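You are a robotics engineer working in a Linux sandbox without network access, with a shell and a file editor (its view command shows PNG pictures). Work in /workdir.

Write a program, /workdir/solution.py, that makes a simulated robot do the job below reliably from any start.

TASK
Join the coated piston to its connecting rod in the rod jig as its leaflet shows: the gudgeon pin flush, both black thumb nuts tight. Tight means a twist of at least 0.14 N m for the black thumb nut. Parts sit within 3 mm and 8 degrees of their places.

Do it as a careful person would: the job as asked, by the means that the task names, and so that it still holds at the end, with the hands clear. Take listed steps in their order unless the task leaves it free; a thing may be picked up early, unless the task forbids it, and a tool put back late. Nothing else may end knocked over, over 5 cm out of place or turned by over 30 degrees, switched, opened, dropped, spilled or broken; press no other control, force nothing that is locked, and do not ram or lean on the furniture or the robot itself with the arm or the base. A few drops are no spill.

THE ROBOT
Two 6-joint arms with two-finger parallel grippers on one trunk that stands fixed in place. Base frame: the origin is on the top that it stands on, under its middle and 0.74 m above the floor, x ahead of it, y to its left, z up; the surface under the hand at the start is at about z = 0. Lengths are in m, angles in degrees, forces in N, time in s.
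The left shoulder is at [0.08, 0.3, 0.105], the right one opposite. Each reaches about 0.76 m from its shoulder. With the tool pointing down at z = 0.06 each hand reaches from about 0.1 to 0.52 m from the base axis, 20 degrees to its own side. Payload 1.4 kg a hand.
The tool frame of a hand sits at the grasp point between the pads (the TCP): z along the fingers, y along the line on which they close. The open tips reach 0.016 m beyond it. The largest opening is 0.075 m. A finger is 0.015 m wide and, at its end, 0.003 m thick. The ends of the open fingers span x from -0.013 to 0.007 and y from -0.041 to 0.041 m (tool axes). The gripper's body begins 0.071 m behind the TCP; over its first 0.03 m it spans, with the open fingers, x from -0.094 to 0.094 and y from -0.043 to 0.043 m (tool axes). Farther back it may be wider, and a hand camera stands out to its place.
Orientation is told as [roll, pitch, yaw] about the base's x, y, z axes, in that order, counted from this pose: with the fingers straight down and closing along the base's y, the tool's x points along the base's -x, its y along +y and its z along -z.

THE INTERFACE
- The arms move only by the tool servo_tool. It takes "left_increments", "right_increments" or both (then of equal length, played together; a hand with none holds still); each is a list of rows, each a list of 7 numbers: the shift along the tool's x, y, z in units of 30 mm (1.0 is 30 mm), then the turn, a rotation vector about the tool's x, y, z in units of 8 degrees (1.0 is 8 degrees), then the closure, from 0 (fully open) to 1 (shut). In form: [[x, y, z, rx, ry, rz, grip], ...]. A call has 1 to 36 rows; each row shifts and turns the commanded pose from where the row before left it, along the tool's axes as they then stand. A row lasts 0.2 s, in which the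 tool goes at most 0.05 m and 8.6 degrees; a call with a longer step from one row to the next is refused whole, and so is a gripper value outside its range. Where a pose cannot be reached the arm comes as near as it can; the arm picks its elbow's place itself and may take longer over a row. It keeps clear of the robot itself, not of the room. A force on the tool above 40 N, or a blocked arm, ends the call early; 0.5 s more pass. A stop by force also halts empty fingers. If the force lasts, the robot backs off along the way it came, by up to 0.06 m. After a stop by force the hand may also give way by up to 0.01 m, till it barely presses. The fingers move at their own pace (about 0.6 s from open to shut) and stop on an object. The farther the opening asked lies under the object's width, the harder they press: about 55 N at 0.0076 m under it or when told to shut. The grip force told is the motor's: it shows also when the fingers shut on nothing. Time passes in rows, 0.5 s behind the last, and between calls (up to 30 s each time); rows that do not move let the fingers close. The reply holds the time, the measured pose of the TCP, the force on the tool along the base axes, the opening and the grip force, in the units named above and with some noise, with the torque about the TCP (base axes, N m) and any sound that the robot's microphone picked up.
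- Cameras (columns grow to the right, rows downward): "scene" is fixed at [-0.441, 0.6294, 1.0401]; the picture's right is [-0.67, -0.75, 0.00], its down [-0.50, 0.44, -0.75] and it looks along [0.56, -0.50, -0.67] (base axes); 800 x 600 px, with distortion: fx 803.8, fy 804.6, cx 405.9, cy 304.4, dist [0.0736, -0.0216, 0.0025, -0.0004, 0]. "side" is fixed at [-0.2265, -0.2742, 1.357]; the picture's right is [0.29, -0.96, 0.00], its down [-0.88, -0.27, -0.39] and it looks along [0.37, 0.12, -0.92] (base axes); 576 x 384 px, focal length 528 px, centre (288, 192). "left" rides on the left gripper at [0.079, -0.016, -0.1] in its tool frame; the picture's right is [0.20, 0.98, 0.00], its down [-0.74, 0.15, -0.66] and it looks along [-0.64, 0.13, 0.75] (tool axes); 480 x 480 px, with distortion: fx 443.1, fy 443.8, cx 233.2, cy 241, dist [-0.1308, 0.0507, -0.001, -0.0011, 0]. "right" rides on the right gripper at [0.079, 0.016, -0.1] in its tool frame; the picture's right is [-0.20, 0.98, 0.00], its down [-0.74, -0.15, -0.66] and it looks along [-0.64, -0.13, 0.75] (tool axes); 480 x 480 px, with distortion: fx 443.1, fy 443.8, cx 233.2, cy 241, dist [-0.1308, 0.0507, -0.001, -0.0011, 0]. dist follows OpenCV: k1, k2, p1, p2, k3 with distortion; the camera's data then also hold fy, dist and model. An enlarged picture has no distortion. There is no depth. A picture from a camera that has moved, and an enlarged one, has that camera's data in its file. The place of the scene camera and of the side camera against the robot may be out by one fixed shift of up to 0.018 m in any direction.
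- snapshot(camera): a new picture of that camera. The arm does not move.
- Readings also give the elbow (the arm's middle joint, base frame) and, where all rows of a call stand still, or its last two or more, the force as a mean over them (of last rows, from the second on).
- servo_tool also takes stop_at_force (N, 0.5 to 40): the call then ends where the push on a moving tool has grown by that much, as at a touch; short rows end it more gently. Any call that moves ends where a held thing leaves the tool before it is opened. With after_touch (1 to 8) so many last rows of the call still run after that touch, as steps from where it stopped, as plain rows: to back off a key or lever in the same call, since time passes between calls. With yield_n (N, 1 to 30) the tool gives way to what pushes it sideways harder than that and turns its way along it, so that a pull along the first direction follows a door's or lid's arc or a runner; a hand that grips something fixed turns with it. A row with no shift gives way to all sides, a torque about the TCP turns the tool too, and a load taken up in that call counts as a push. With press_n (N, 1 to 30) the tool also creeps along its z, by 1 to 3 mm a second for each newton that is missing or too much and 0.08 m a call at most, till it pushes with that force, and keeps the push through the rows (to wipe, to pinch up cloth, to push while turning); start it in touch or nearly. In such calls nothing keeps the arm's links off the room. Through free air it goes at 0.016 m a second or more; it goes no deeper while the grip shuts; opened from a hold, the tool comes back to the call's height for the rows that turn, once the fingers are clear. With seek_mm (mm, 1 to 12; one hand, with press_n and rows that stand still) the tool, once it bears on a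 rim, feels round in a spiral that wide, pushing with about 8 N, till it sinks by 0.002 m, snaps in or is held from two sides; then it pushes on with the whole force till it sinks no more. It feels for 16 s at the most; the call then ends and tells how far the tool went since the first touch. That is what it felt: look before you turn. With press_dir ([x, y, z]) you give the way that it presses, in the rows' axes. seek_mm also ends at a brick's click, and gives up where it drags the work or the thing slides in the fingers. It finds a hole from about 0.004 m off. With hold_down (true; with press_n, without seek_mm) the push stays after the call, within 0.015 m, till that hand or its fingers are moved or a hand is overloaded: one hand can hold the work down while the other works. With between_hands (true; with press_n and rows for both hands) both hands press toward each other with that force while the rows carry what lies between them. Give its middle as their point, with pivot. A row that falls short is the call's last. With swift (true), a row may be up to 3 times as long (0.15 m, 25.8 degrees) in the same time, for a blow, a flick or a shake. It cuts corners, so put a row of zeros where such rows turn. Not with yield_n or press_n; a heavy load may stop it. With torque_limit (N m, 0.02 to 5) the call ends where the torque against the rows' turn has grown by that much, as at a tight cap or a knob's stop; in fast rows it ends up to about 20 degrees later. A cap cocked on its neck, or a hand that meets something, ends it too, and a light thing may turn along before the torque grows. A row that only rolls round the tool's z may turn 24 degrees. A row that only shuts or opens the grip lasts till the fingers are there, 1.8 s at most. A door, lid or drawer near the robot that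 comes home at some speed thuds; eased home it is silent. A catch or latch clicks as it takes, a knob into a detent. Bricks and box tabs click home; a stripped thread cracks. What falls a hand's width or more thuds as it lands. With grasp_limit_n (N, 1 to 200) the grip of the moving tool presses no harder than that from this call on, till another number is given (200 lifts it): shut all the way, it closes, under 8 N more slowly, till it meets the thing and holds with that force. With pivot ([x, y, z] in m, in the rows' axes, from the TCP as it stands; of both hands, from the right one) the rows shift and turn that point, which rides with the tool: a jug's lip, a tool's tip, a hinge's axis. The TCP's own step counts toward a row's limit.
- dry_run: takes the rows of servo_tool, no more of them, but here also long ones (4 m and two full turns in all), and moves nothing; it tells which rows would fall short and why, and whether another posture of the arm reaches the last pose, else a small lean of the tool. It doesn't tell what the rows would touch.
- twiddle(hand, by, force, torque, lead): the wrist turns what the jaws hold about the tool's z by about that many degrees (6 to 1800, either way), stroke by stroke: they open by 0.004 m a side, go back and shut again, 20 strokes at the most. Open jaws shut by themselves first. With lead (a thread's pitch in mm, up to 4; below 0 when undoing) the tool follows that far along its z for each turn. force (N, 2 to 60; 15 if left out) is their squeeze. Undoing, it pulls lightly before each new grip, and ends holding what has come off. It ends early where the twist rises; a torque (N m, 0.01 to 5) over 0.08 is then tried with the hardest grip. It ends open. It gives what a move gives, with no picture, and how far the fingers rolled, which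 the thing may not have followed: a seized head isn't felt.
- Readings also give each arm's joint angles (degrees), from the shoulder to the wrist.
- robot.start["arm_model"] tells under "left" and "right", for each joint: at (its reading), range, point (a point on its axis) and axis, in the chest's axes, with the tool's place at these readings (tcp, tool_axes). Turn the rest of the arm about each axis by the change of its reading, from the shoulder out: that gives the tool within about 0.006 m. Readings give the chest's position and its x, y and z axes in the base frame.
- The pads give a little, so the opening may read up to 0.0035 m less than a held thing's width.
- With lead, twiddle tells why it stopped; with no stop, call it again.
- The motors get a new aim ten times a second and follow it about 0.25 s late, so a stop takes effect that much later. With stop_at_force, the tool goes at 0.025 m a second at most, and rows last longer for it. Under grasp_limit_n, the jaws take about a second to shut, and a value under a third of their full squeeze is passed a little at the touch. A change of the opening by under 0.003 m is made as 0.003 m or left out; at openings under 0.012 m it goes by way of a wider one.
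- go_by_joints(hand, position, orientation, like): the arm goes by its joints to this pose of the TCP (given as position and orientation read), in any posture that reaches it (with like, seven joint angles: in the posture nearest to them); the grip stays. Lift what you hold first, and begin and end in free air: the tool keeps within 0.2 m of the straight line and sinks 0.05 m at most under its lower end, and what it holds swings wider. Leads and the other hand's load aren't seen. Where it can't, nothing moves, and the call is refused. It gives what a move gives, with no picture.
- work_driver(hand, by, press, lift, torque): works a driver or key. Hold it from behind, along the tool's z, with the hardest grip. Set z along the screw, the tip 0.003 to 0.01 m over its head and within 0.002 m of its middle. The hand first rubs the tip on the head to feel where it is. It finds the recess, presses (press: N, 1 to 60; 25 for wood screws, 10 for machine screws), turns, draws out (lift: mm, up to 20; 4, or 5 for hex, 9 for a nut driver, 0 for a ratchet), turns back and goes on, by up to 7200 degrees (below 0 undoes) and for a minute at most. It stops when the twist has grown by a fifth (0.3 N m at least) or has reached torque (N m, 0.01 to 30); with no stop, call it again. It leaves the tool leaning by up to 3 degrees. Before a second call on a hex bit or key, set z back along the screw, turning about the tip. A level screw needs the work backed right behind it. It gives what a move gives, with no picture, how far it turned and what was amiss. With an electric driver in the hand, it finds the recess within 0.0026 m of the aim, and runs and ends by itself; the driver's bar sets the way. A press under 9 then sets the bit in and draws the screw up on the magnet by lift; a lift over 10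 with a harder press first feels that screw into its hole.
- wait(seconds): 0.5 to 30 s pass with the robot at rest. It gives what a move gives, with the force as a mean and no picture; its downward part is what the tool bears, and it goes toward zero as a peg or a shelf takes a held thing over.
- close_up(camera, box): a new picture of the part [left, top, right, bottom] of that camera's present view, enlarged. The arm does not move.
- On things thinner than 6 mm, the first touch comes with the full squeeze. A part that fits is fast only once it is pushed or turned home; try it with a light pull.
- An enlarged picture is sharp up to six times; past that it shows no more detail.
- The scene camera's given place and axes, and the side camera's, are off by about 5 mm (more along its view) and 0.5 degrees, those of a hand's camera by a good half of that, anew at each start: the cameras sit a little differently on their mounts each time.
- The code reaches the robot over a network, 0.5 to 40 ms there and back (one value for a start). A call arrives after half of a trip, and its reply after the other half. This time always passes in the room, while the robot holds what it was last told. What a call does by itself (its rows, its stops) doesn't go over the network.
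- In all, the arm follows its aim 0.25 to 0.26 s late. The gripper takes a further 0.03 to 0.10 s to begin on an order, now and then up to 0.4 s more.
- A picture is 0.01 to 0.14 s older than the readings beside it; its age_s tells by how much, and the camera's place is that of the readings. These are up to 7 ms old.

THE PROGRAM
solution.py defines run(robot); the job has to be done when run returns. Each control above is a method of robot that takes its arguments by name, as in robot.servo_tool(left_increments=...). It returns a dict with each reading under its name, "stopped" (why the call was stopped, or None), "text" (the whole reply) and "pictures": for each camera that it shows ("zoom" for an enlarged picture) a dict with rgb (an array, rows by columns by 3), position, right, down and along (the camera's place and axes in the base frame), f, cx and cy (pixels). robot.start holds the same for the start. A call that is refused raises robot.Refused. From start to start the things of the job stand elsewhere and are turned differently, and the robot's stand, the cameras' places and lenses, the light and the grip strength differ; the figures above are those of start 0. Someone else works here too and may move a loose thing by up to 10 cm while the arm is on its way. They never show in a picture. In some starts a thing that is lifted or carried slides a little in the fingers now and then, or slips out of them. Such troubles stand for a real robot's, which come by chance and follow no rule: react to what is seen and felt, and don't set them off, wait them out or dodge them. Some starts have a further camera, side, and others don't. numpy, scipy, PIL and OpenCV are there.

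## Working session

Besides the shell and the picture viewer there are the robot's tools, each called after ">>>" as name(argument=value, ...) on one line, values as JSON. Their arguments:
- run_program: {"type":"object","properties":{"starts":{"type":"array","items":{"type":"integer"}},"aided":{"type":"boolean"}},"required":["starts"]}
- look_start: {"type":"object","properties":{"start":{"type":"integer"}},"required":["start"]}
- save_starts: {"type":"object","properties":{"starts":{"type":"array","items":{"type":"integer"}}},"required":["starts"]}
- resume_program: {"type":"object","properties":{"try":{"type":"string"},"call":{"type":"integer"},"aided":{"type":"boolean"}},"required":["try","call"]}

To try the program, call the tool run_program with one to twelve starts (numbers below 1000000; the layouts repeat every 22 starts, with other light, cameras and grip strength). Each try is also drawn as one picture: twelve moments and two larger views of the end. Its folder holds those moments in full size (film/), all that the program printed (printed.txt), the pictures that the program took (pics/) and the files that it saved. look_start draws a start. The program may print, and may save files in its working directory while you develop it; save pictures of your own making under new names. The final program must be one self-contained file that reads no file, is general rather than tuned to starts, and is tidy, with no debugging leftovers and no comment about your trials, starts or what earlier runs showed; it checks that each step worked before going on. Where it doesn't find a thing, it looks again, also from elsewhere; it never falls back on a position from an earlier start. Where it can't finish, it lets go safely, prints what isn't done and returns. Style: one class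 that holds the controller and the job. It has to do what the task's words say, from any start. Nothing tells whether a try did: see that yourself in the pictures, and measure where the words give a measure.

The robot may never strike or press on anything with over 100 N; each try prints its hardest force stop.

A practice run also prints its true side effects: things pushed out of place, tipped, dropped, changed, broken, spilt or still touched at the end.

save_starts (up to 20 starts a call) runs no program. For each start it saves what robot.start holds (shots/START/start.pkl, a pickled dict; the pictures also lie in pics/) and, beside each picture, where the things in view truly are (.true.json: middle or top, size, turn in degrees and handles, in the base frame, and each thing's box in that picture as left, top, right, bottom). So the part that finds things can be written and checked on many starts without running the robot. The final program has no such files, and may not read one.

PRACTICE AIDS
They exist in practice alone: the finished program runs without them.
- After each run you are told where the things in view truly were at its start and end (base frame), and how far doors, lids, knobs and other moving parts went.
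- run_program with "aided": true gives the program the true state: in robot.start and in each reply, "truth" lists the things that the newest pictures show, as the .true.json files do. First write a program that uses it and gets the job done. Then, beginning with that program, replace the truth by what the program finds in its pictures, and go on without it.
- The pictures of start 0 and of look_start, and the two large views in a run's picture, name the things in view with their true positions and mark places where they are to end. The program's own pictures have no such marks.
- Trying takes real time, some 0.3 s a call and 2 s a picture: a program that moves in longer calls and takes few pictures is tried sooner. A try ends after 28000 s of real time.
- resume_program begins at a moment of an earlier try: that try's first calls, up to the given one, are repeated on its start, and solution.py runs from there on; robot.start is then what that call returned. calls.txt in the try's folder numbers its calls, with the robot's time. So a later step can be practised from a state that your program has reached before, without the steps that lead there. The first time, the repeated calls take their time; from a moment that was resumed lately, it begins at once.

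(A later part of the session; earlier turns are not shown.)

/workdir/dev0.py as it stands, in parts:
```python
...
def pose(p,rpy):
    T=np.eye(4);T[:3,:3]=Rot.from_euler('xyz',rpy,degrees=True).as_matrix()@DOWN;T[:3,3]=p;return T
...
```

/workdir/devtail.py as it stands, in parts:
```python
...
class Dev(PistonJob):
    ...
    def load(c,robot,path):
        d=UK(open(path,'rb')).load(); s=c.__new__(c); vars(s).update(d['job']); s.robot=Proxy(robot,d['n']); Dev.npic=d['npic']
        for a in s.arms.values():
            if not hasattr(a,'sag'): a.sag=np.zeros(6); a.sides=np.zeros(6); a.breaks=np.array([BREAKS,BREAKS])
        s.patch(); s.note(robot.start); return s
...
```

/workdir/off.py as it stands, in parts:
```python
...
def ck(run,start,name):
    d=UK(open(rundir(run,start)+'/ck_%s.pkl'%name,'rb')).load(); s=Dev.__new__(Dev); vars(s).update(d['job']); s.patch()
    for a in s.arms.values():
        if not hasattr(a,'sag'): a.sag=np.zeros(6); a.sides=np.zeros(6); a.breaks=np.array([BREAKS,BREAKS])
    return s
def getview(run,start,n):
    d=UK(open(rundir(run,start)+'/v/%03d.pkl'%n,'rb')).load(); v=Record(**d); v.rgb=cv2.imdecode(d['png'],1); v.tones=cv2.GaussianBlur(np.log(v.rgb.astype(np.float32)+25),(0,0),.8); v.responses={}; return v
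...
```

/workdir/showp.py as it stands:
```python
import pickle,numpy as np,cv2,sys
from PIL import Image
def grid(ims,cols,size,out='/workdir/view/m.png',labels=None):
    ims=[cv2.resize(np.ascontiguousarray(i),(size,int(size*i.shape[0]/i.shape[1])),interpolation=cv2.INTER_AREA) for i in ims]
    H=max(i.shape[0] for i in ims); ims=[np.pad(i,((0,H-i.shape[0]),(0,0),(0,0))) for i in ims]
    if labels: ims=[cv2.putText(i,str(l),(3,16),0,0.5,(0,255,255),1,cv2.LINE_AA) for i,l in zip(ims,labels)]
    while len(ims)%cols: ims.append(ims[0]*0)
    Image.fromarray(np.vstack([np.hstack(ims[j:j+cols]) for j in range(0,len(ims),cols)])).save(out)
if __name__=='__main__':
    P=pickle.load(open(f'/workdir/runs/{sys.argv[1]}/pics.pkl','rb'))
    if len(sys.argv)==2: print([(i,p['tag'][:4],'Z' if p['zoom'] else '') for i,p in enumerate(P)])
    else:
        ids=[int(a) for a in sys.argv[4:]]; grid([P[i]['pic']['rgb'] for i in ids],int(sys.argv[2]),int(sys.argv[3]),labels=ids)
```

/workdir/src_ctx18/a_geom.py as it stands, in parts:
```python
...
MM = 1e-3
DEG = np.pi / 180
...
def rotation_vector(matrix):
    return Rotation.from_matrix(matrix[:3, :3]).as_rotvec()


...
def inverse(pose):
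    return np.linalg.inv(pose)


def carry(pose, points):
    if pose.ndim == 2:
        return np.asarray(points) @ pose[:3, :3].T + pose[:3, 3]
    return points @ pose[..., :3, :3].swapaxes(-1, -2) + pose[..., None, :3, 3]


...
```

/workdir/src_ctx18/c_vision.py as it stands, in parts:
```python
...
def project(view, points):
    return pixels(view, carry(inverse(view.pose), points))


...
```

```bash
cd /workdir; sed -n 1,140p runs/053_start452443/log.txt | cut -c1-200; cat src/h_parts.py
```

```text
  ident shell True 0.5 #5 score 0.73 shown 1.00 colour 0.94 around 0.00 [ 338.96 -229.25   -0.16]
  ident shell True 0.5 #6 score 0.76 shown 1.00 colour 0.72 around 0.00 [ 304.79 -302.6    19.35]
  ident spool True 0.5 #7 score 0.72 shown 1.00 colour 0.65 around 0.00 [ 154.57 -131.17   16.07]
  ident cap True 0.5 #8 score 0.64 shown 1.00 colour 0.73 around 0.02 [ 408.42 -233.21   -0.54]
  ident pin True 0.5 #9 score 0.71 shown 1.00 colour 0.48 around 0.00 [ 440.57 -131.82   12.36]
  ident nut True 0.5 #10 score 0.69 shown 1.00 colour 0.85 around 0.10 [ 322.85 -139.84   -0.64]
  ident nut False 0.5 #11 score 0.31 shown 1.00 colour 0.64 around 0.13 [340.07  71.54  19.47]
  ident nut False 0.5 #12 score 0.30 shown 1.00 colour 0.70 around 0.21 [342.86  70.27  16.18]
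  ident nut False 0.5 #15 score 0.32 shown 1.00 colour 0.68 around 0.16 [344.1   67.72  12.99]
  ident nut False 0.5 #16 score 0.31 shown 1.00 colour 0.67 around 0.16 [344.16  67.55  12.88]
  ident rod True 0.5 #19 score 0.58 shown 0.90 colour 0.76 around 0.00 [359.42  61.9    8.29]
  ident cup True 0.5 #21 score 0.68 shown 1.00 colour 0.93 around 0.00 [157.27  73.29  -0.09]
  ident piston True 0.5 #22 score 0.64 shown 1.00 colour 0.99 around 0.00 [224.23 207.99  -1.03]
  ident nut True 0.5 #33 score 0.70 shown 1.00 colour 0.76 around 0.03 [ 400.11 -352.13   -0.88]
missing [] ['furniture', 'leaflet', 'tray'] True
CHECKPOINT survey call 80 t 171.6 cpu 22
 open_up cup right 10.2 room 2.0 8s
PICK cup cup right 17.0 at [157.17  73.3    0.07] tilts [14, 15] tcp [-2.77  0.   22.34] z [ 0.26  0.   -0.97] x [-0.97  0.   -0.26] way [0. 0. 1.] cpu 33
  grip right 68.0 -> 67.9 0.0
  #34 r   cup 70/508 7.8
  settle True 2 3.4 -> [-0.23 -0.28  0.64 | 0.25 -0.53  0.05] F [0.1, -0.1, -0.7]
  #35 r   cup 72/500 3.9
  settle True 3 3.7 -> [ 0.49 -0.12  0.67 | 0.39 -0.01 -0.07] F [0.1, -0.3, -0.7]
  #36 r   cup 72/488 1.8
  settle True 4 1.8 -> [-0.05 -0.02  0.58 | 0.39 -0.07  0.01] F [-0.3, 0.8, -1.2]
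  settle True 0 0.6 -> [-0.05 -0.02  0.58 | 0.39 -0.07  0.01] F [-0.3, 0.8, -1.2]
  grip right 0.0 -> 57.3 6.9
  #37 r   cup 71/472 0.9
  #38 r [-1.27 -2.29 102.44 | 0.14 -0.21  0.17]  jig 72/491 1.9 cup 70/479 0.4
  bearings #39 l True  jig 64/720 2.1 
 watcher True az 77 el 23 d 293
  #40 r [-1.14 -2.29 102.66 | 0.17 -0.24  0.04]  jig 74/474 0.1 cup 69/476 0.1
  #41 l [-1.51 -2.23 102.98 | 0.15 -0.21  0.10]  jig 65/287 0.6 cup 65/110 6.4
  #42 r [-0.68 -1.09 73.49 | 0.17 -0.17 -0.22]  jig 70/708 1.3 cup 68/433 0.2
  #43 l [-0.84 -1.14 73.56 |-0.43 -0.16 -0.93]  jig 64/587 0.3 cup 69/234 3.3
  #44 r [ 0.18 -1.61 44.14 | 0.03  0.01 -0.24]  jig 67/786 1.9 cup 66/241 1.4
  #45 l [ 0.15 -1.62 44.25 |-0.05  0.03 -0.13]  jig 67/998 0.6 cup 64/241 1.2
  #46 r [-1.47  0.85 17.91 | 0.06 -0.23  0.43]  jig 72/857 1.1 cup 68/163 0.9
  #47 l [-1.40  0.85 17.81 | 0.27 -0.19  0.40]  jig 65/927 0.2 cup 63/249 1.1
  #48 r [-0.72  0.22 10.01 | 0.01  0.17  0.24]  jig 76/756 0.9 cup 68/162 0.2
  #49 l [-0.78  0.23 10.10 | 0.09  0.21  0.44]  jig 66/876 0.2 cup 67/248 0.8
  settle True 3 3.0 -> [-0.00 -0.31 -1.17 | 0.04 -0.18  1.36] F [-1.8, -1.3, -1.2]
  #50 r [ 0.00  0.24  8.43 |-0.12  0.10 -1.40]  jig 72/759 0.3 cup 67/175 0.1
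  #51 l [ 0.12  0.22  8.34 |-0.24  0.23 -1.12]  jig 66/874 0.2 cup 64/249 0.7
  bearings #52 l True  jig 67/591 1.1 
 watcher True az 82 el 23 d 273
  #53 r [ 0.29  0.31  8.39 |-0.20  0.22 -1.11]  jig 71/762 0.0 cup 67/175 0.1
  #54 l [ 0.21  0.30  8.49 |-0.29  0.27 -1.09]  jig 66/908 0.1 cup 67/247 0.3
 thread jig 2.7
  settle True 3 4.1 -> [-0.09 -0.24  0.30 | 0.40 -0.39  1.09] F [-0.3, -0.2, -0.4]
  #55 r [ 0.12  0.13  4.04 |-0.41  0.37 -1.12]  jig 70/752 0.3 cup 69/176 0.1
  #56 l [ 0.28  0.12  3.90 |-0.37  0.36 -1.13]  jig 65/884 0.4 cup 66/248 0.3
  settle False 8 3.7 -> [ 0.24  0.59  0.34 | 0.49 -0.60  4.07] F [-1.0, -0.8, -0.5]
  #57 r   jig 60/690 0.9 cup 66/161 0.3
  #58 l   jig 66/868 0.4 cup 60/177 0.7
 through
  grip right 64.0 -> 64.3 0.0
  #59 l   jig 65/871 0.1 cup 72/348 0.5
  #60 r   jig 58/895 0.9 cup 67/186 0.6
  #61 l   jig 65/874 0.1 cup 71/356 0.3
  #62 r   jig 59/870 0.0 cup 65/183 0.7
STEP cup True t 263.4 
     cup         [-0.47 -0.22 -0.08 |-0.05 -0.02  0.11]
CHECKPOINT cup call 151 t 263.4 cpu 42
 open_up piston right 12.8 room 2.0 1s
PICK piston piston left 18.9 at [223.11 207.42   0.21] tilts [19, 20] tcp [-3.85  1.27 45.44] z [ 0.32 -0.11 -0.94] x [-0.89  0.29 -0.34] way [0. 0. 1.] cpu 44
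  grip left 61.5 -> 61.9 0.0
  #63 l   jig 69/370 2.6 !pis* 7/747 21.3
TROUBLE the piston is not where it was
REGROUP piston
  ident piston False 0.5 #80 score 0.52 shown 0.81 colour 1.00 around 0.00 [273.53 256.58  -0.21]
  ident piston False 0.5 #81 score 0.51 shown 0.81 colour 1.00 around 0.00 [273.57 256.54  -0.29]
  bearings #82 l None  AFTER jig 69/370 2.6 !pis* 7/747 21.3 jig 67/338 3.2 jig 77/80 2.6 jig 70/218 1.4 jig 69/395 3.3 jig 68/443 2.2 jig 65/290 2.4 jig 56/38 1.2 jig 71/209 5.8
  ident piston False 0.45 #83 score 0.60 shown 0.68 colour 1.00 around 0.00 [270.16 257.88  -0.4 ]
regrouped; missing ['piston']
TROUBLE a piston was not found
REGROUP piston
  ident piston False 0.5 #99 score 0.58 shown 0.64 colour 1.00 around 0.01 [274.98 257.47  -1.87]
  bearings #100 l None  
  ident piston False 0.45 #101 score 0.50 shown 0.45 colour 0.99 around 0.00 [270.55 256.88  -0.95]
  ident piston False 0.5 #108 score 0.51 shown 0.71 colour 0.98 around 0.00 [273.41 259.23  -2.94]
  ident piston False 0.5 #109 score 0.52 shown 0.71 colour 0.98 around 0.00 [273.31 259.22  -3.13]
regrouped; missing ['piston']
GOOVER
  bearings #116 r True  jig 65/786 4.1 
 watcher True az -63 el 53 d 251
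  bearings #117 l True  jig 67/709 0.9 
 watcher True az 94 el 56 d 293
  #118 l   jig 69/843 0.9 cup 73/460 0.6
  #119 r   jig 64/836 0.5 cup 73/462 1.0
  #120 l   jig 70/861 0.0 cup 72/461 0.1
  #121 r   jig 65/861 0.1 cup 71/452 0.1
  #122 l   jig 70/861 0.0 cup 73/461 0.1
  #123 r   jig 66/861 0.0 cup 72/452 0.0
STEP cup True t 813.7 
     cup         [-0.47 -0.09  0.26 |-0.03 -0.03 -0.00]
CHECKPOINT cup call 335 t 813.7 cpu 242
TROUBLE a piston was not found
REGROUP piston
regrouped; missing ['piston']
TROUBLE a piston was not found
REGROUP piston
regrouped; missing ['piston']
TROUBLE a piston was not found
REGROUP piston
regrouped; missing ['piston']
GOOVER
  bearings #190 r True  jig 62/712 1.7 
 watcher True az -121 el 55 d 263
  bearings #191 l True  jig 71/794 0.8 
 watcher True az 96 el 50 d 223
  #192 l   jig 75/798 0.1 cup 73/446 0.4
  #193 r   jig 60/886 1.1 cup 73/451 1.3
  #194 l   jig 75/800 0.0 cup 72/446 0.0
  #195 r   jig 60/879 0.1 cup 73/444 0.1
  #196 l   jig 76/801 0.0 cup 73/445 0.1
  #197 r   jig 60/879 0.0 cup 73/445 0.2
STEP cup True t 1564.1 
     cup         [-0.50 -0.24  0.14 |-0.01 -0.02  0.10]
CHECKPOINT cup call 581 t 1564.1 cpu 474
TROUBLE a piston was not found
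REGROUP piston
regrouped; missing ['piston']
TROUBLE a piston was not found
REGROUP piston
regrouped; missing ['piston']
TROUBLE a piston was not found
REGROUP piston
regrouped; missing ['piston']
GOOVER
  bearings #268 r True  jig 62/789 2.6 
 watcher True az -118 el 55 d 268
  bearings #269 l True  jig 70/784 2.3 
 watcher True az 70 el 55 d 247
  #270 l   jig 66/907 0.4 cup 69/469 0.6
  #271 r   jig 62/921 0.8 cup 72/450 0.9
  #272 l   jig 66/902 0.0 cup 69/467 0.1
  #273 r   jig 62/941 0.0 cup 72/451 0.1
  #274 l   jig 66/897 0.0 cup 68/468 0.0
  #275 r   jig 62/942 0.0 cup 71/450 0.1

    # ------------------------------------------------------------ finding the parts

    def prepare(self, view):
        """Adds to a view its colours, and marks the pixels that show known things, but for the leaflet's foot."""
        view.screens = view.screens + [(POSTS, self.jig.pose)] + self.things(self.jig)
        view.colours = colour_maps(view, self.wood[view.camera])
        leaflet, place = self.room['leaflet']
        view.known = silhouette(view, view.screens + [self.room['furniture'], (leaflet, place @ frame(0.03 * SLOPE))], 3)
        for colour in ('grey', 'white'):
            view.colours[colour] *= ~silhouette(view, [(leaflet, place)], 3)
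        plate = silhouette(view, [(JIG, self.jig.pose)], 2) & ~view.known
        if plate.any():
            lines, scale = np.zeros(plate.shape, np.uint8), pixels_per_metre(view, self.jig.pose[:3, 3])
            for spot in project(view, visible_edges(view, [(JIG, self.jig.pose)], [], 2)[0]):
                cv2.circle(lines, spot.round().astype(int), int(2 * MM * scale) + 1, 1, -1)
            differs = standing_out(view, scale) * (lines == 0)
            for colour in ('grey', 'black', 'white'):
                view.colours[colour][plate] *= differs[plate]
        for likeness in view.colours.values():
            likeness *= ~view.known

    def overlaps(self, shape, pose):
        """For the plate and the tray: its height, and how far each point of a part lies within its outline and its top."""
        for (support, place), height in (((JIG, self.jig.pose), PLATE), (self.room.get('tray', (TRAY, None)), TRAY_HEIGHT)):
            if place is not None:
                points = carry(inverse(place) @ pose, cloud(shape, 2 * MM))
                within = (support.points[:, :2].max(0) - np.abs(points[:, :2])).min(1)
                yield height * MM, within, height * MM - points[:, 2]

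    def found(self, part, pose, eye):
        """Takes a pose for a loose part, slid along the line from an eye onto what it rests on.

        The leaflet cannot stand where the part lies, and is taken to be so much farther back."""
        def doubt(floor):
            overlaps = self.overlaps(part.shape, lowered(eye, part.shape, pose, floor))
            sunk = max(np.minimum(within, below).max() for _, within, below in overlaps)
            return abs(floor - carry(pose, part.shape.points)[:, 2].min()) + 2 * max(sunk - MM, 0)

        floors = [0.0] + [height for height, within, _ in self.overlaps(part.shape, pose) if within.max() > -3 * MM]
        part.pose = lowered(eye, part.shape, pose, min(floors, key=doubt))
        self.unsettle(part, [4, 4, 0.7 if len(floors) == 1 else 3], [4, 4, 5], anew=True)
        leaflet, place = self.room['leaflet']
        x, y, z = carry(inverse(place) @ part.pose, part.shape.points).T
        behind = x - leaflet.points[:, 0].min() - z * SLOPE[0] / SLOPE[2]
        if np.abs(y).max() < leaflet.points[:, 1].max():
            self.room['leaflet'] = leaflet, place @ frame(EX * np.clip(behind.max(), 0, 0.02))

    def missing(self):
        return [part for part in self.parts if part.pose is None]

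    def candidates(self, view, kind, quest):
        """Fits of a kind of part at those spots of the work area where a view shows its colour."""
        shape, fits = SHAPES[kind], []
        likeness = view.colours[KINDS[kind].colour] * silhouette(view, [(WORK_AREA, self.jig.pose)])
        for spot in blob_spots(view, likeness, shape.radius, shape.radius / 2, 5):
            fits.append(part_fit(view, kind, lying_poses(kind, quest.rests, spot), quest.slack, 0.7 * shape.radius, 2))
        return sorted((each for each in fits if each.shown > 0.6 and each.score > 0.3 and each.merit > 0.22),
                      key=lambda each: -each.merit)

    def identify(self, hand, part, quest, pose):
        """Enlarges a supposed part; tells whether it is that one. What only may be it is noted as a hunch."""
        middle = carry(pose, part.shape.middle)
        view = self.picture(hand, middle, 2 * part.shape.radius + 0.03)
        self.prepare(view)
        best = part_fit(view, part.kind, [pose] + lying_poses(part.kind, quest.rests, middle), quest.slack, 0.012, 4)
        clear_cut = best.score > 0.57 and best.colour > best.around + 0.08
        coloured = best.score > 0.33 and best.colour > max(0.3, best.around + 0.15) and best.around < 0.3
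        if best.shown < 0.5 or not (clear_cut or coloured):
            return False
        if best.score < quest.score or best.shown < quest.shown:
            self.note_hunch(hand, part, lowered(view.pose[:3, 3], part.shape, best.pose), view.pose[:3, 3])
            return False
        for kind in {other.kind for other in self.missing() if other.shape.radius > part.shape.radius}:
            rival = part_fit(view, kind, lying_poses(kind, KINDS[kind].rests, middle), KINDS[kind].slack, 0.025, 3)
            if rival.score > LEAST_SCORE and rival.colour > 0.3 and rival.merit > 0.8 * best.merit:
                if np.linalg.norm(carry(rival.pose, SHAPES[kind].middle) - middle) < 0.6 * SHAPES[kind].radius:
                    return False
        self.found(part, best.pose, view.pose[:3, 3])
        return True

    def note_hunch(self, hand, part, pose, eye):
        hunch = Record(hand=hand, kind=part.kind, pose=pose, middle=carry(pose, part.shape.middle), eye=eye, fresh=True)
        if not any((each.hand, each.kind) == (hand, part.kind) and np.linalg.norm(each.middle - hunch.middle) < 0.02
                   for each in self.hunches):
            self.hunches.append(hunch)

    def clutter(self, hand, joints, hunch):
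        """How much of a hunch a hand's camera would have mixed up with known things; its old side counts as all."""
        eye = (forward(self.arms[hand].base, joints) @ self.arms[hand].mount)[:3, 3]
        view = imagined_view(eye, hunch.middle, 0.2)
        mixed = silhouette(view, [(POSTS, self.jig.pose), *self.things(self.jig)], 8)
        old = angle_between(eye - hunch.middle, hunch.eye - hunch.middle) < 20
        return mixed[silhouette(view, [(SHAPES[hunch.kind], hunch.pose)])].mean() + old

    def follow_up(self, hand):
        """Looks again at a hand's hunches, each from another side."""
        for hunch in self.hunches:
            parts = [part for part in self.missing() if part.kind == hunch.kind]
            if parts and hunch.hand == hand and hunch.fresh:
                hunch.fresh, options = False, self.viewpoints(hand, hunch.middle, (0.2, 0.28), (50, 90))[:60]
                if len(options) and self.travel(hand, min(options, key=lambda joints: self.clutter(hand, joints, hunch))):
                    self.take_bearings(hand)
                    self.identify(hand, parts[0], quest_for(hunch.kind, 'again'), hunch.pose)

    def examine(self, view, manner='usual'):
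        """Finds those missing parts that a new view shows."""
        self.find_tray(view)
        self.prepare(view)
        for part in self.missing():
            quest = quest_for(part.kind, manner)
            likeliest = self.candidates(view, part.kind, quest)[:2]
            if any(self.identify(view.camera, part, quest, each.pose) for each in likeliest):
                self.place_view(view)
                self.prepare(view)

    def scan(self, hand, cells, manner):
        """Looks for the missing parts at some spots of the table; gives the spots that were not seen."""
        if self.missing() and len(cells):
            for view in self.scanning_views(hand, cells):
                cells = cells[~self.cells_shown(view, cells, view.screens)]
                self.examine(view, manner)
                if manner == 'thorough':
                    self.follow_up(hand)
                if not self.missing():
                    break
        return cells

    def survey(self):
        """Finds the jig, learns both arms' errors from it and finds the parts."""
        self.find_jig()
        self.room['unseen'] = (WORK_AREA, self.jig.pose)
        cells = self.table_cells()
        for hand in HANDS:
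            for view in self.calibrating_views(hand):
                cells = cells[~self.cells_shown(view, cells, view.screens)]
                self.examine(view)
            near = cells[:, 1] > (0.05 if hand == 'left' else -1)
            cells = np.r_[cells[~near], self.scan(hand, cells[near], 'usual')]
            self.park(hand)
        self.recover()

    def recover(self, spot=None):
        """Looks for the missing parts, in any turn that they can lie in: round a spot first, then all over the table."""
        self.room['unseen'] = (WORK_AREA, self.jig.pose)
        everywhere = self.table_cells()
        near = [] if spot is None else everywhere[np.linalg.norm((everywhere - spot)[:, :2], axis=1) < 0.125]
        for cells in (near, everywhere):
            for hand in HANDS if len(near) and spot[1] > 0.05 else HANDS[::-1]:
                if self.missing() and len(cells):
                    cells = self.scan(hand, cells, 'thorough')
                    self.park(hand)
        del self.room['unseen'], self.hunches[:]
```

View /workdir/runs/053_start452443/film.png

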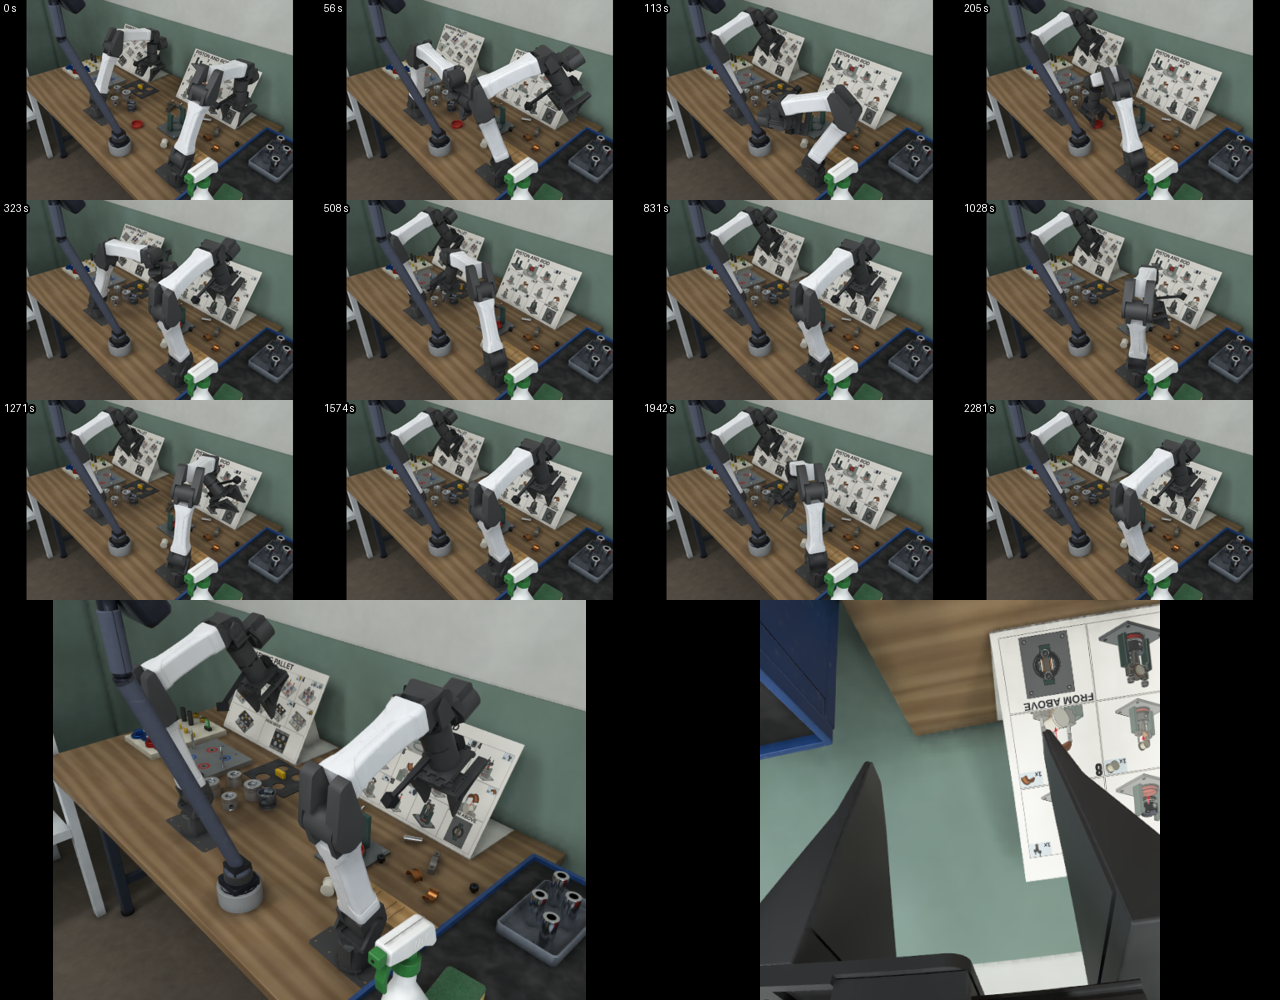

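```bash
cd /workdir && cat src/c_find.py; python off.py 53 3 420 452443:80,83,99,101,108,63 -p
```

```text
# ---------------------------------------------------------------- colours

def ramp(values, low, high):
    return np.clip((values - low) / (high - low), 0, 1)


def hues(view):
    """Red and blue against green, and brightness, all as logs."""
    tones = np.log(cv2.GaussianBlur(view.rgb.astype(np.float32), (0, 0), 1.0) + 8)
    return np.stack([tones[..., 0] - tones[..., 1], tones[..., 2] - tones[..., 1], tones.mean(2)], axis=2)


def bench_in(view, height):
    """The pixels of a view that show the space over the bench, up to a height in mm, and not the robot."""
    return silhouette(view, [(mesh(block(150, 480, -400, 150, 0, height)), np.eye(4))]) & ~silhouette(view, view.screens)


def wood_hue(view):
    """The hue of the table: the middle one among the warmer hues on the bench."""
    bench = bench_in(view, 1)
    found = hues(view)[bench] if bench.sum() > 500 else hues(view).reshape(-1, 3)
    warmth = found[:, 0] - found[:, 1]
    return np.median(found[np.abs(warmth - np.sort(warmth)[len(warmth) * 3 // 4]) < 0.12], axis=0)


def colour_maps(view, wood):
    """For each named colour, how much each pixel looks like it, from 0 to 1."""
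    red, blue, light = np.moveaxis(hues(view) - wood, 2, 0).astype(np.float32)
    green = ramp(-red, 0.33, 0.45) * ramp(-blue, -0.6, -0.45)
    coolness = (0.9 * blue - 1.2 * red) * ramp(-blue, -0.75, -0.6) * (1 - green)
    grey = ramp(coolness, 0.14, 0.28)
    return dict(green=green, grey=grey, white=grey * ramp(light, -0.15, 0.3),
                black=ramp(-light, 0.15, 0.5) * ramp(coolness, 0.05, 0.16),
                red=ramp(red, 0.35, 0.6) * ramp(blue, -0.05, 0.1), copper=ramp(red, 0.1, 0.25) * ramp(-blue, 0, 0.12))


def part_in_front(triangle):
    """The corners of that part of a triangle, given in a camera's axes, which lies in front of the lens."""
    corners = []
    for start, end in zip(triangle, np.roll(triangle, -1, axis=0)):
        if start[2] > NEAREST:
            corners.append(start)
        if (start[2] > NEAREST) != (end[2] > NEAREST):
            corners.append(start + (end - start) * (NEAREST - start[2]) / (end[2] - start[2]))
    return np.array(corners)


def silhouette(view, bodies, grow=0):
    mask = np.zeros(view.size[::-1], np.uint8)
    triangles = front_triangles(view, bodies)
    whole = triangles[:, :, 2].min(1) > NEAREST
    for corners in [*pixels(view, triangles[whole]), *(pixels(view, part_in_front(each)) for each in triangles[~whole])]:
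        cv2.fillConvexPoly(mask, np.round(corners * 16).astype(np.int32), 1, shift=4)
    return widened(mask, grow)


def tones_at(view, points):
    """How light a view is at some points of the room."""
    spots = project(view, points.reshape(-1, 3)).reshape(*points.shape[:2], 2).astype(np.float32)
    return cv2.remap(view.tones, spots, None, cv2.INTER_LINEAR, borderMode=cv2.BORDER_REPLICATE).mean(2)


def widened(mask, grow):
    if grow < 1:
        return mask > 0
    return cv2.distanceTransform((mask == 0).astype(np.uint8), cv2.DIST_L2, 3) <= grow


def pixels_per_metre(view, point):
    return view.focal[0] / max(carry(inverse(view.pose), point)[2], 0.02)


def blob_spots(view, likeness, size, height, count):
    """The spots on the table where a colour is densest over about a given size."""
    density = cv2.GaussianBlur(likeness, (0, 0), size * pixels_per_metre(view, ray_at_height(view, view.size / 2, 0)) / 3)
    spots = []
    for _ in range(count):
        _, best, _, pixel = cv2.minMaxLoc(density)
        if best < 0.1:
            break
        spots.append(ray_at_height(view, pixel, height))
        cv2.circle(density, pixel, int(size * pixels_per_metre(view, spots[-1])), 0, -1)
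    return spots


# ---------------------------------------------------------------- finding things

def search(view, shape, poses, screens, slack, reach, keep=3):
    """Slides a shape over a picture in each of some poses and fits the likeliest; gives fits, best first."""
    slid = []
    for pose in poses:
        middle = carry(pose, shape.middle)
        scale = pixels_per_metre(view, middle)
        shrink = int(np.clip(shape.radius * scale / 30 + 0.7, 1, 4))
        shift, score = best_shift(view, [(shape, pose)], screens, min(reach * scale, 160), shrink)
        slid.append((score, sideways(view, middle, shift) @ pose, shrink))
    fits = []
    for _, pose, shrink in sorted(slid, key=lambda each: -each[0])[:keep]:
        reaches = (5 * shrink, 4 * shrink, 2 + shrink, 3)
        result = fit([view], [(shape, pose)], screens, frame(carry(pose, shape.middle)), slack, reaches, spacing=2 + shrink)
        result.pose = result.move @ pose
        fits.append(result)
    return sorted(fits, key=lambda each: -each.score)


def imagined_view(eye, point, size):
    """The view that a camera would have of what lies round a point."""
    return Record(pose=frame(eye, axes_along(point - eye)), focal=np.full(2, 480 * np.linalg.norm(point - eye) / size),
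                  centre=np.full(2, 240), size=np.full(2, 480), screens=[])


def blur(view, bodies, screens, point, limit=LEANING):
    """The covariance that even the best fit of some bodies to a view is left with, as their meshes are not exact."""
    scale, sight = pixels_per_metre(view, point), point - view.pose[:3, 3]
    points, along = visible_edges(view, bodies, screens, 3 * MM * scale)
    radius, gloss = max((shape.radius, shape.gloss) for shape, _ in bodies)
    effects = edge_jacobian(view, frame(point), points, edge_pixels(view, points, along)[1]) / (gloss * EDGE_ERROR * scale)
    depth = np.r_[sight, 0, 0, 0] * (0.15 if radius >= JIG.radius else 0.4) * gloss * MM / radius
    return np.linalg.inv(effects.T @ effects + np.diag(1 / limit ** 2)) + np.outer(depth, depth)


def locate(view, shape, pose, screens, prior, slack, rng):
    """Fits a shape whose pose has a covariance, starting from as many guesses as some slack calls for."""
    pivot = frame(carry(pose, shape.middle))
    scale = pixels_per_metre(view, pivot[:3, 3])
    shift, turn = slack[:3].max(), np.linalg.norm(slack[3:]) * shape.radius
    starts = [np.eye(4)]
    if max(shift, turn) * scale > 3:
        twists = [np.zeros(6), *rng.multivariate_normal(np.zeros(6), prior, int(min(turn * scale, 40)))]
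        poses = [pivot @ twist_pose(twist) @ inverse(pivot) @ pose for twist in twists]
        starts += [each.pose @ inverse(pose) for each in search(view, shape, poses, screens, 2 * slack, 3 * shift, 4)[:2]]
    fits = [fit([view], [(shape, pose)], screens, pivot, prior, (7, 4, 3), start, 4) for start in starts]
    return max(fits, key=lambda each: each.score - 0.002 * each.twist @ np.linalg.solve(prior, each.twist))


def colour_match(view, likeness, shape, pose, known):
    """Of a shape in a view: the share that shows, how much it has a colour, and how much its surroundings have."""
    inside = silhouette(view, [(shape, pose)])
    around = widened(inside, 5 * MM * pixels_per_metre(view, carry(pose, shape.middle))) & ~widened(inside, 1.5)
    spots = project(view, carry(pose, shape.points))
    framed = ((spots > 0) & (spots < view.size)).all(1).mean()
    shown = inside & ~known
    return (framed * shown.sum() / (inside.sum() + 1), likeness[shown].sum() / (shown.sum() + 1),
            likeness[around & ~known].sum() / (around.sum() + 1))


def lying_poses(kind, rests, spot):
    """The poses, unlike each other, that a part can have at a spot of the table."""
    poses = []
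    for rest in rests:
        spins = np.isclose((rest @ KINDS[kind].alike @ inverse(rest))[:, 2, 2], 1).sum()
        poses += [on_table(SHAPES[kind], turned(EZ, yaw) @ rest, spot) for yaw in range(0, 360 // spins, 15)]
    return poses


def lowered(eye, shape, pose, floor=0.0):
    """Slides a part along the line from an eye till it touches a floor."""
    ray = carry(pose, shape.middle) - eye
    return frame(ray / ray[2] * (floor - carry(pose, shape.points)[:, 2].min())) @ pose


def quest_for(kind, manner):
    """How a kind of part is sought: as it usually lies, or in any turn, at a first look or again. Gives the turns and
    their slack, and the score and the share of the part that have to show."""
    score, shown = dict(usual=(0.5, 0.7), thorough=(0.5, 0.9), again=(LEAST_SCORE, 0.7))[manner]
    if manner == 'usual':
        return Record(rests=KINDS[kind].rests, slack=KINDS[kind].slack, score=score, shown=shown)
    return Record(rests=KINDS[kind].rests + KINDS[kind].rare, slack=LEANING, score=score, shown=shown)


def part_fit(view, kind, poses, slack, reach, keep):
    """The best fit of a kind of part to a prepared view, with how much of it shows and how its colour agrees.

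    Between the usual and the rare turns, the one wins that accounts for more edges and sinks less into the table."""
    shape, likeness, bests = SHAPES[kind], view.colours[KINDS[kind].colour], []
    for usual in (True, False):
        fits = search(view, shape, [pose for pose in poses if lies_as_usual(kind, pose) == usual], [], slack, reach, keep)
        for result in fits:
            result.shown, result.colour, result.around = colour_match(view, likeness, shape, result.pose, view.known)
            result.merit = result.score * np.sqrt(result.shown) * (result.colour - result.around + 0.3) * (0.8 + 0.2 * usual)
            result.sunk = max(0, -carry(result.pose, shape.points)[:, 2].min()) / 0.01
        bests += sorted(fits, key=lambda each: each.merit)[-1:]
    return max(bests, key=lambda each: each.merit * each.count * (1 - 0.28 / max(each.score, 0.3)) / (1 + each.sunk ** 2))


def standing_out(view, scale):
    """How much each pixel differs in brightness from those about 15 mm round it."""
    light = cv2.resize(view.rgb.mean(2).astype(np.uint8), None, fx=500 / scale, fy=500 / scale, interpolation=cv2.INTER_AREA)
    usual = cv2.resize(cv2.medianBlur(light, 17), view.rgb.shape[1::-1])
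    differs = ramp(np.abs(hues(view)[..., 2] - np.log(usual + 8.0)), 0.06, 0.16).astype(np.float32)
    return cv2.morphologyEx(differs, cv2.MORPH_CLOSE, np.ones((int(scale * 4 * MM) | 1,) * 2))
```

View /workdir/view/m.png

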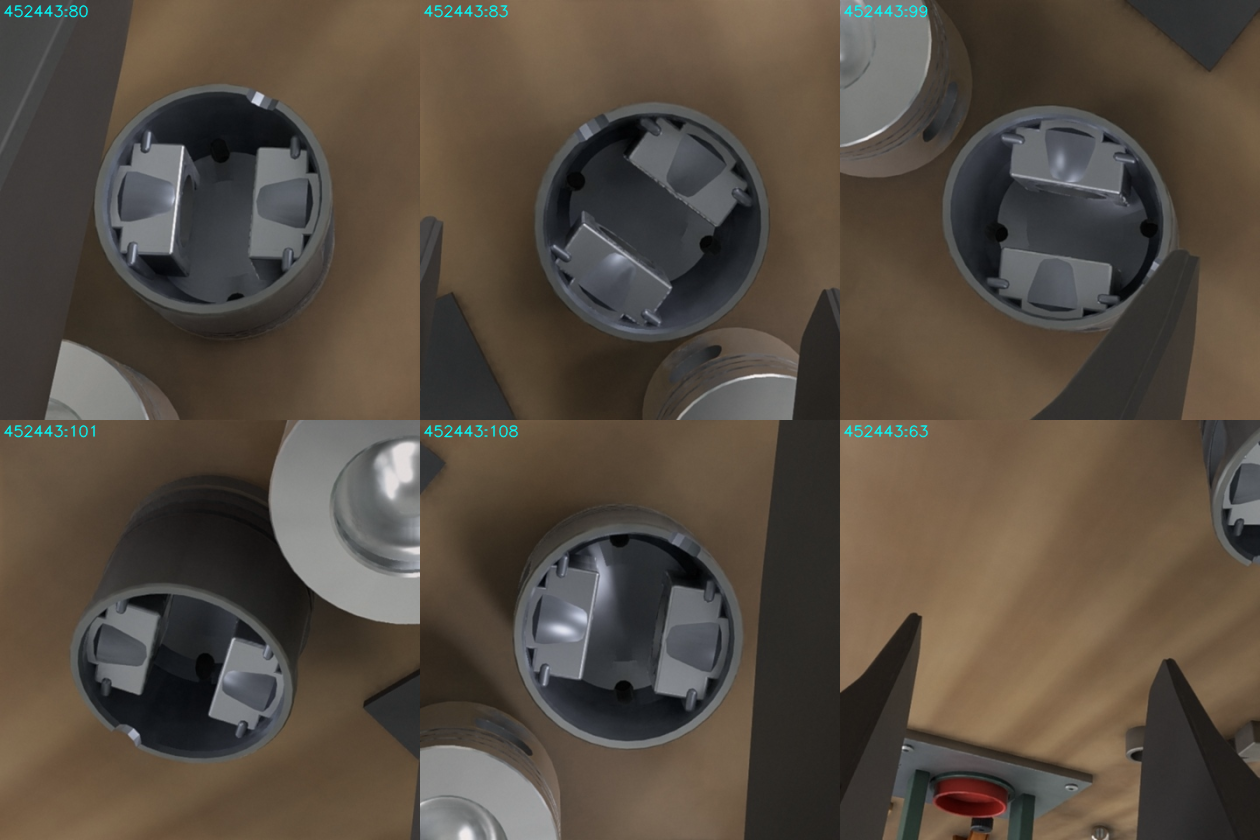

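```bash
cd /workdir && cat > t161.py <<'E'
import glob,json,numpy as np,collections
seen=collections.defaultdict(dict)
for f in glob.glob('shots/*/pics/*.true.json'):
    s=int(f.split('/')[1]); d=json.load(open(f))
    L=d if isinstance(d,list) else d.get('things',d)
    if isinstance(L,dict): L=[dict(name=k,**v) for k,v in L.items()]
    for t in L:
        p=t.get('middle',t.get('top')); seen[s][(t['name'],tuple(np.round(p,3)))]=t
rel=collections.defaultdict(list)
for s,T in seen.items():
    jig=[t for (n,p),t in T.items() if 'jig' in n]
    if not jig: continue
    j=np.array(jig[0].get('middle',jig[0].get('top')))
    for (n,p),t in T.items(): rel[n].append((*(np.array(p)-j*[1,1,0]),*t.get('size',[0,0,0])))
np.set_printoptions(precision=3,suppress=True,linewidth=200)
for n,v in rel.items():
    v=np.array(v); print(n,len(v),'min',v[:,:3].min(0),'max',v[:,:3].max(0),'size',v[:,3:].max(0))
E
python t161.py; python - <<'E'
import sys; sys.path.insert(0,'/workdir')
from off import *
j=ck(53,452443,'cup'); print(j.jig.pose[:3,3], rotation_vector(j.jig.pose)/DEG)
E
```

```text
[ 0.29 -0.07  0.  ] [ 0.    0.   -0.07]
```

```bash
cd /workdir && ls shots | head -30; ls shots/0 shots/0/* | head -20; f=$(find shots -name "*scene*.true.json" | head -1); echo $f; head -c 1200 $f
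```

```text
0
1
10
1012
1013
1014
1015
1016
1017
1018
1019
1020
1021
1022
1023
1024
1025
1026
1027
1028
1029
1030
1031
1034
1035
1036
1037
1038
1039
1040
shots/0/start.pkl

shots/0:
pics
start.pkl

shots/0/pics:
000_left.json
000_left.png
000_right.json
000_right.png
000_scene.json
000_scene.png
000_side.json
000_side.png
```

```bash
cd /workdir && find . -name "*.true.json" | wc -l; find . -name "*.true.json" | head -5; find . -name "*.true.json" | sed 's/[0-9]\+/N/g' | sort | uniq -c; grep -h "truly, at the start" -r *.txt *.md 2>/dev/null | head -2
```

```text
0
```

```bash
cd /workdir && cat > t162.py <<'E'
from off import *
j=ck(53,452443,'cup'); J=j.jig.pose; print(J[:3,3]/MM)
ims=[];lab=[]
for n in range(64,116):
    try: v=getview(53,452443,n)
    except Exception: continue
    if v.focal[0]>600: continue
    p=carry(J,np.array([0.0,0.40,0.02])); c=carry(inverse(v.pose),p); u=project(v,p)
    if c[2]<0.05 or not ((u>40)&(u<440)).all(): continue
    img=cv2.resize(v.rgb,None,fx=2,fy=2)
    for x in range(-150,201,25):
        for y in range(300,526,25):
            u=project(v,carry(J,np.array([x,y,0.])*MM))*2
            cv2.circle(img,tuple(u.astype(int)),3 if (x%100==0 or y%100==0) else 2,(255,0,0) if x==0 or y==400 else (0,255,0),-1)
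    ims.append(img); lab.append(str(n))
print(lab); grid(ims[:4],2,700,labels=lab[:4])
E
python t162.py
```

```text
[290.12 -71.78   0.  ]
['64', '66', '68', '70', '74', '79', '82', '88', '89', '90', '91', '93', '100', '107']
```

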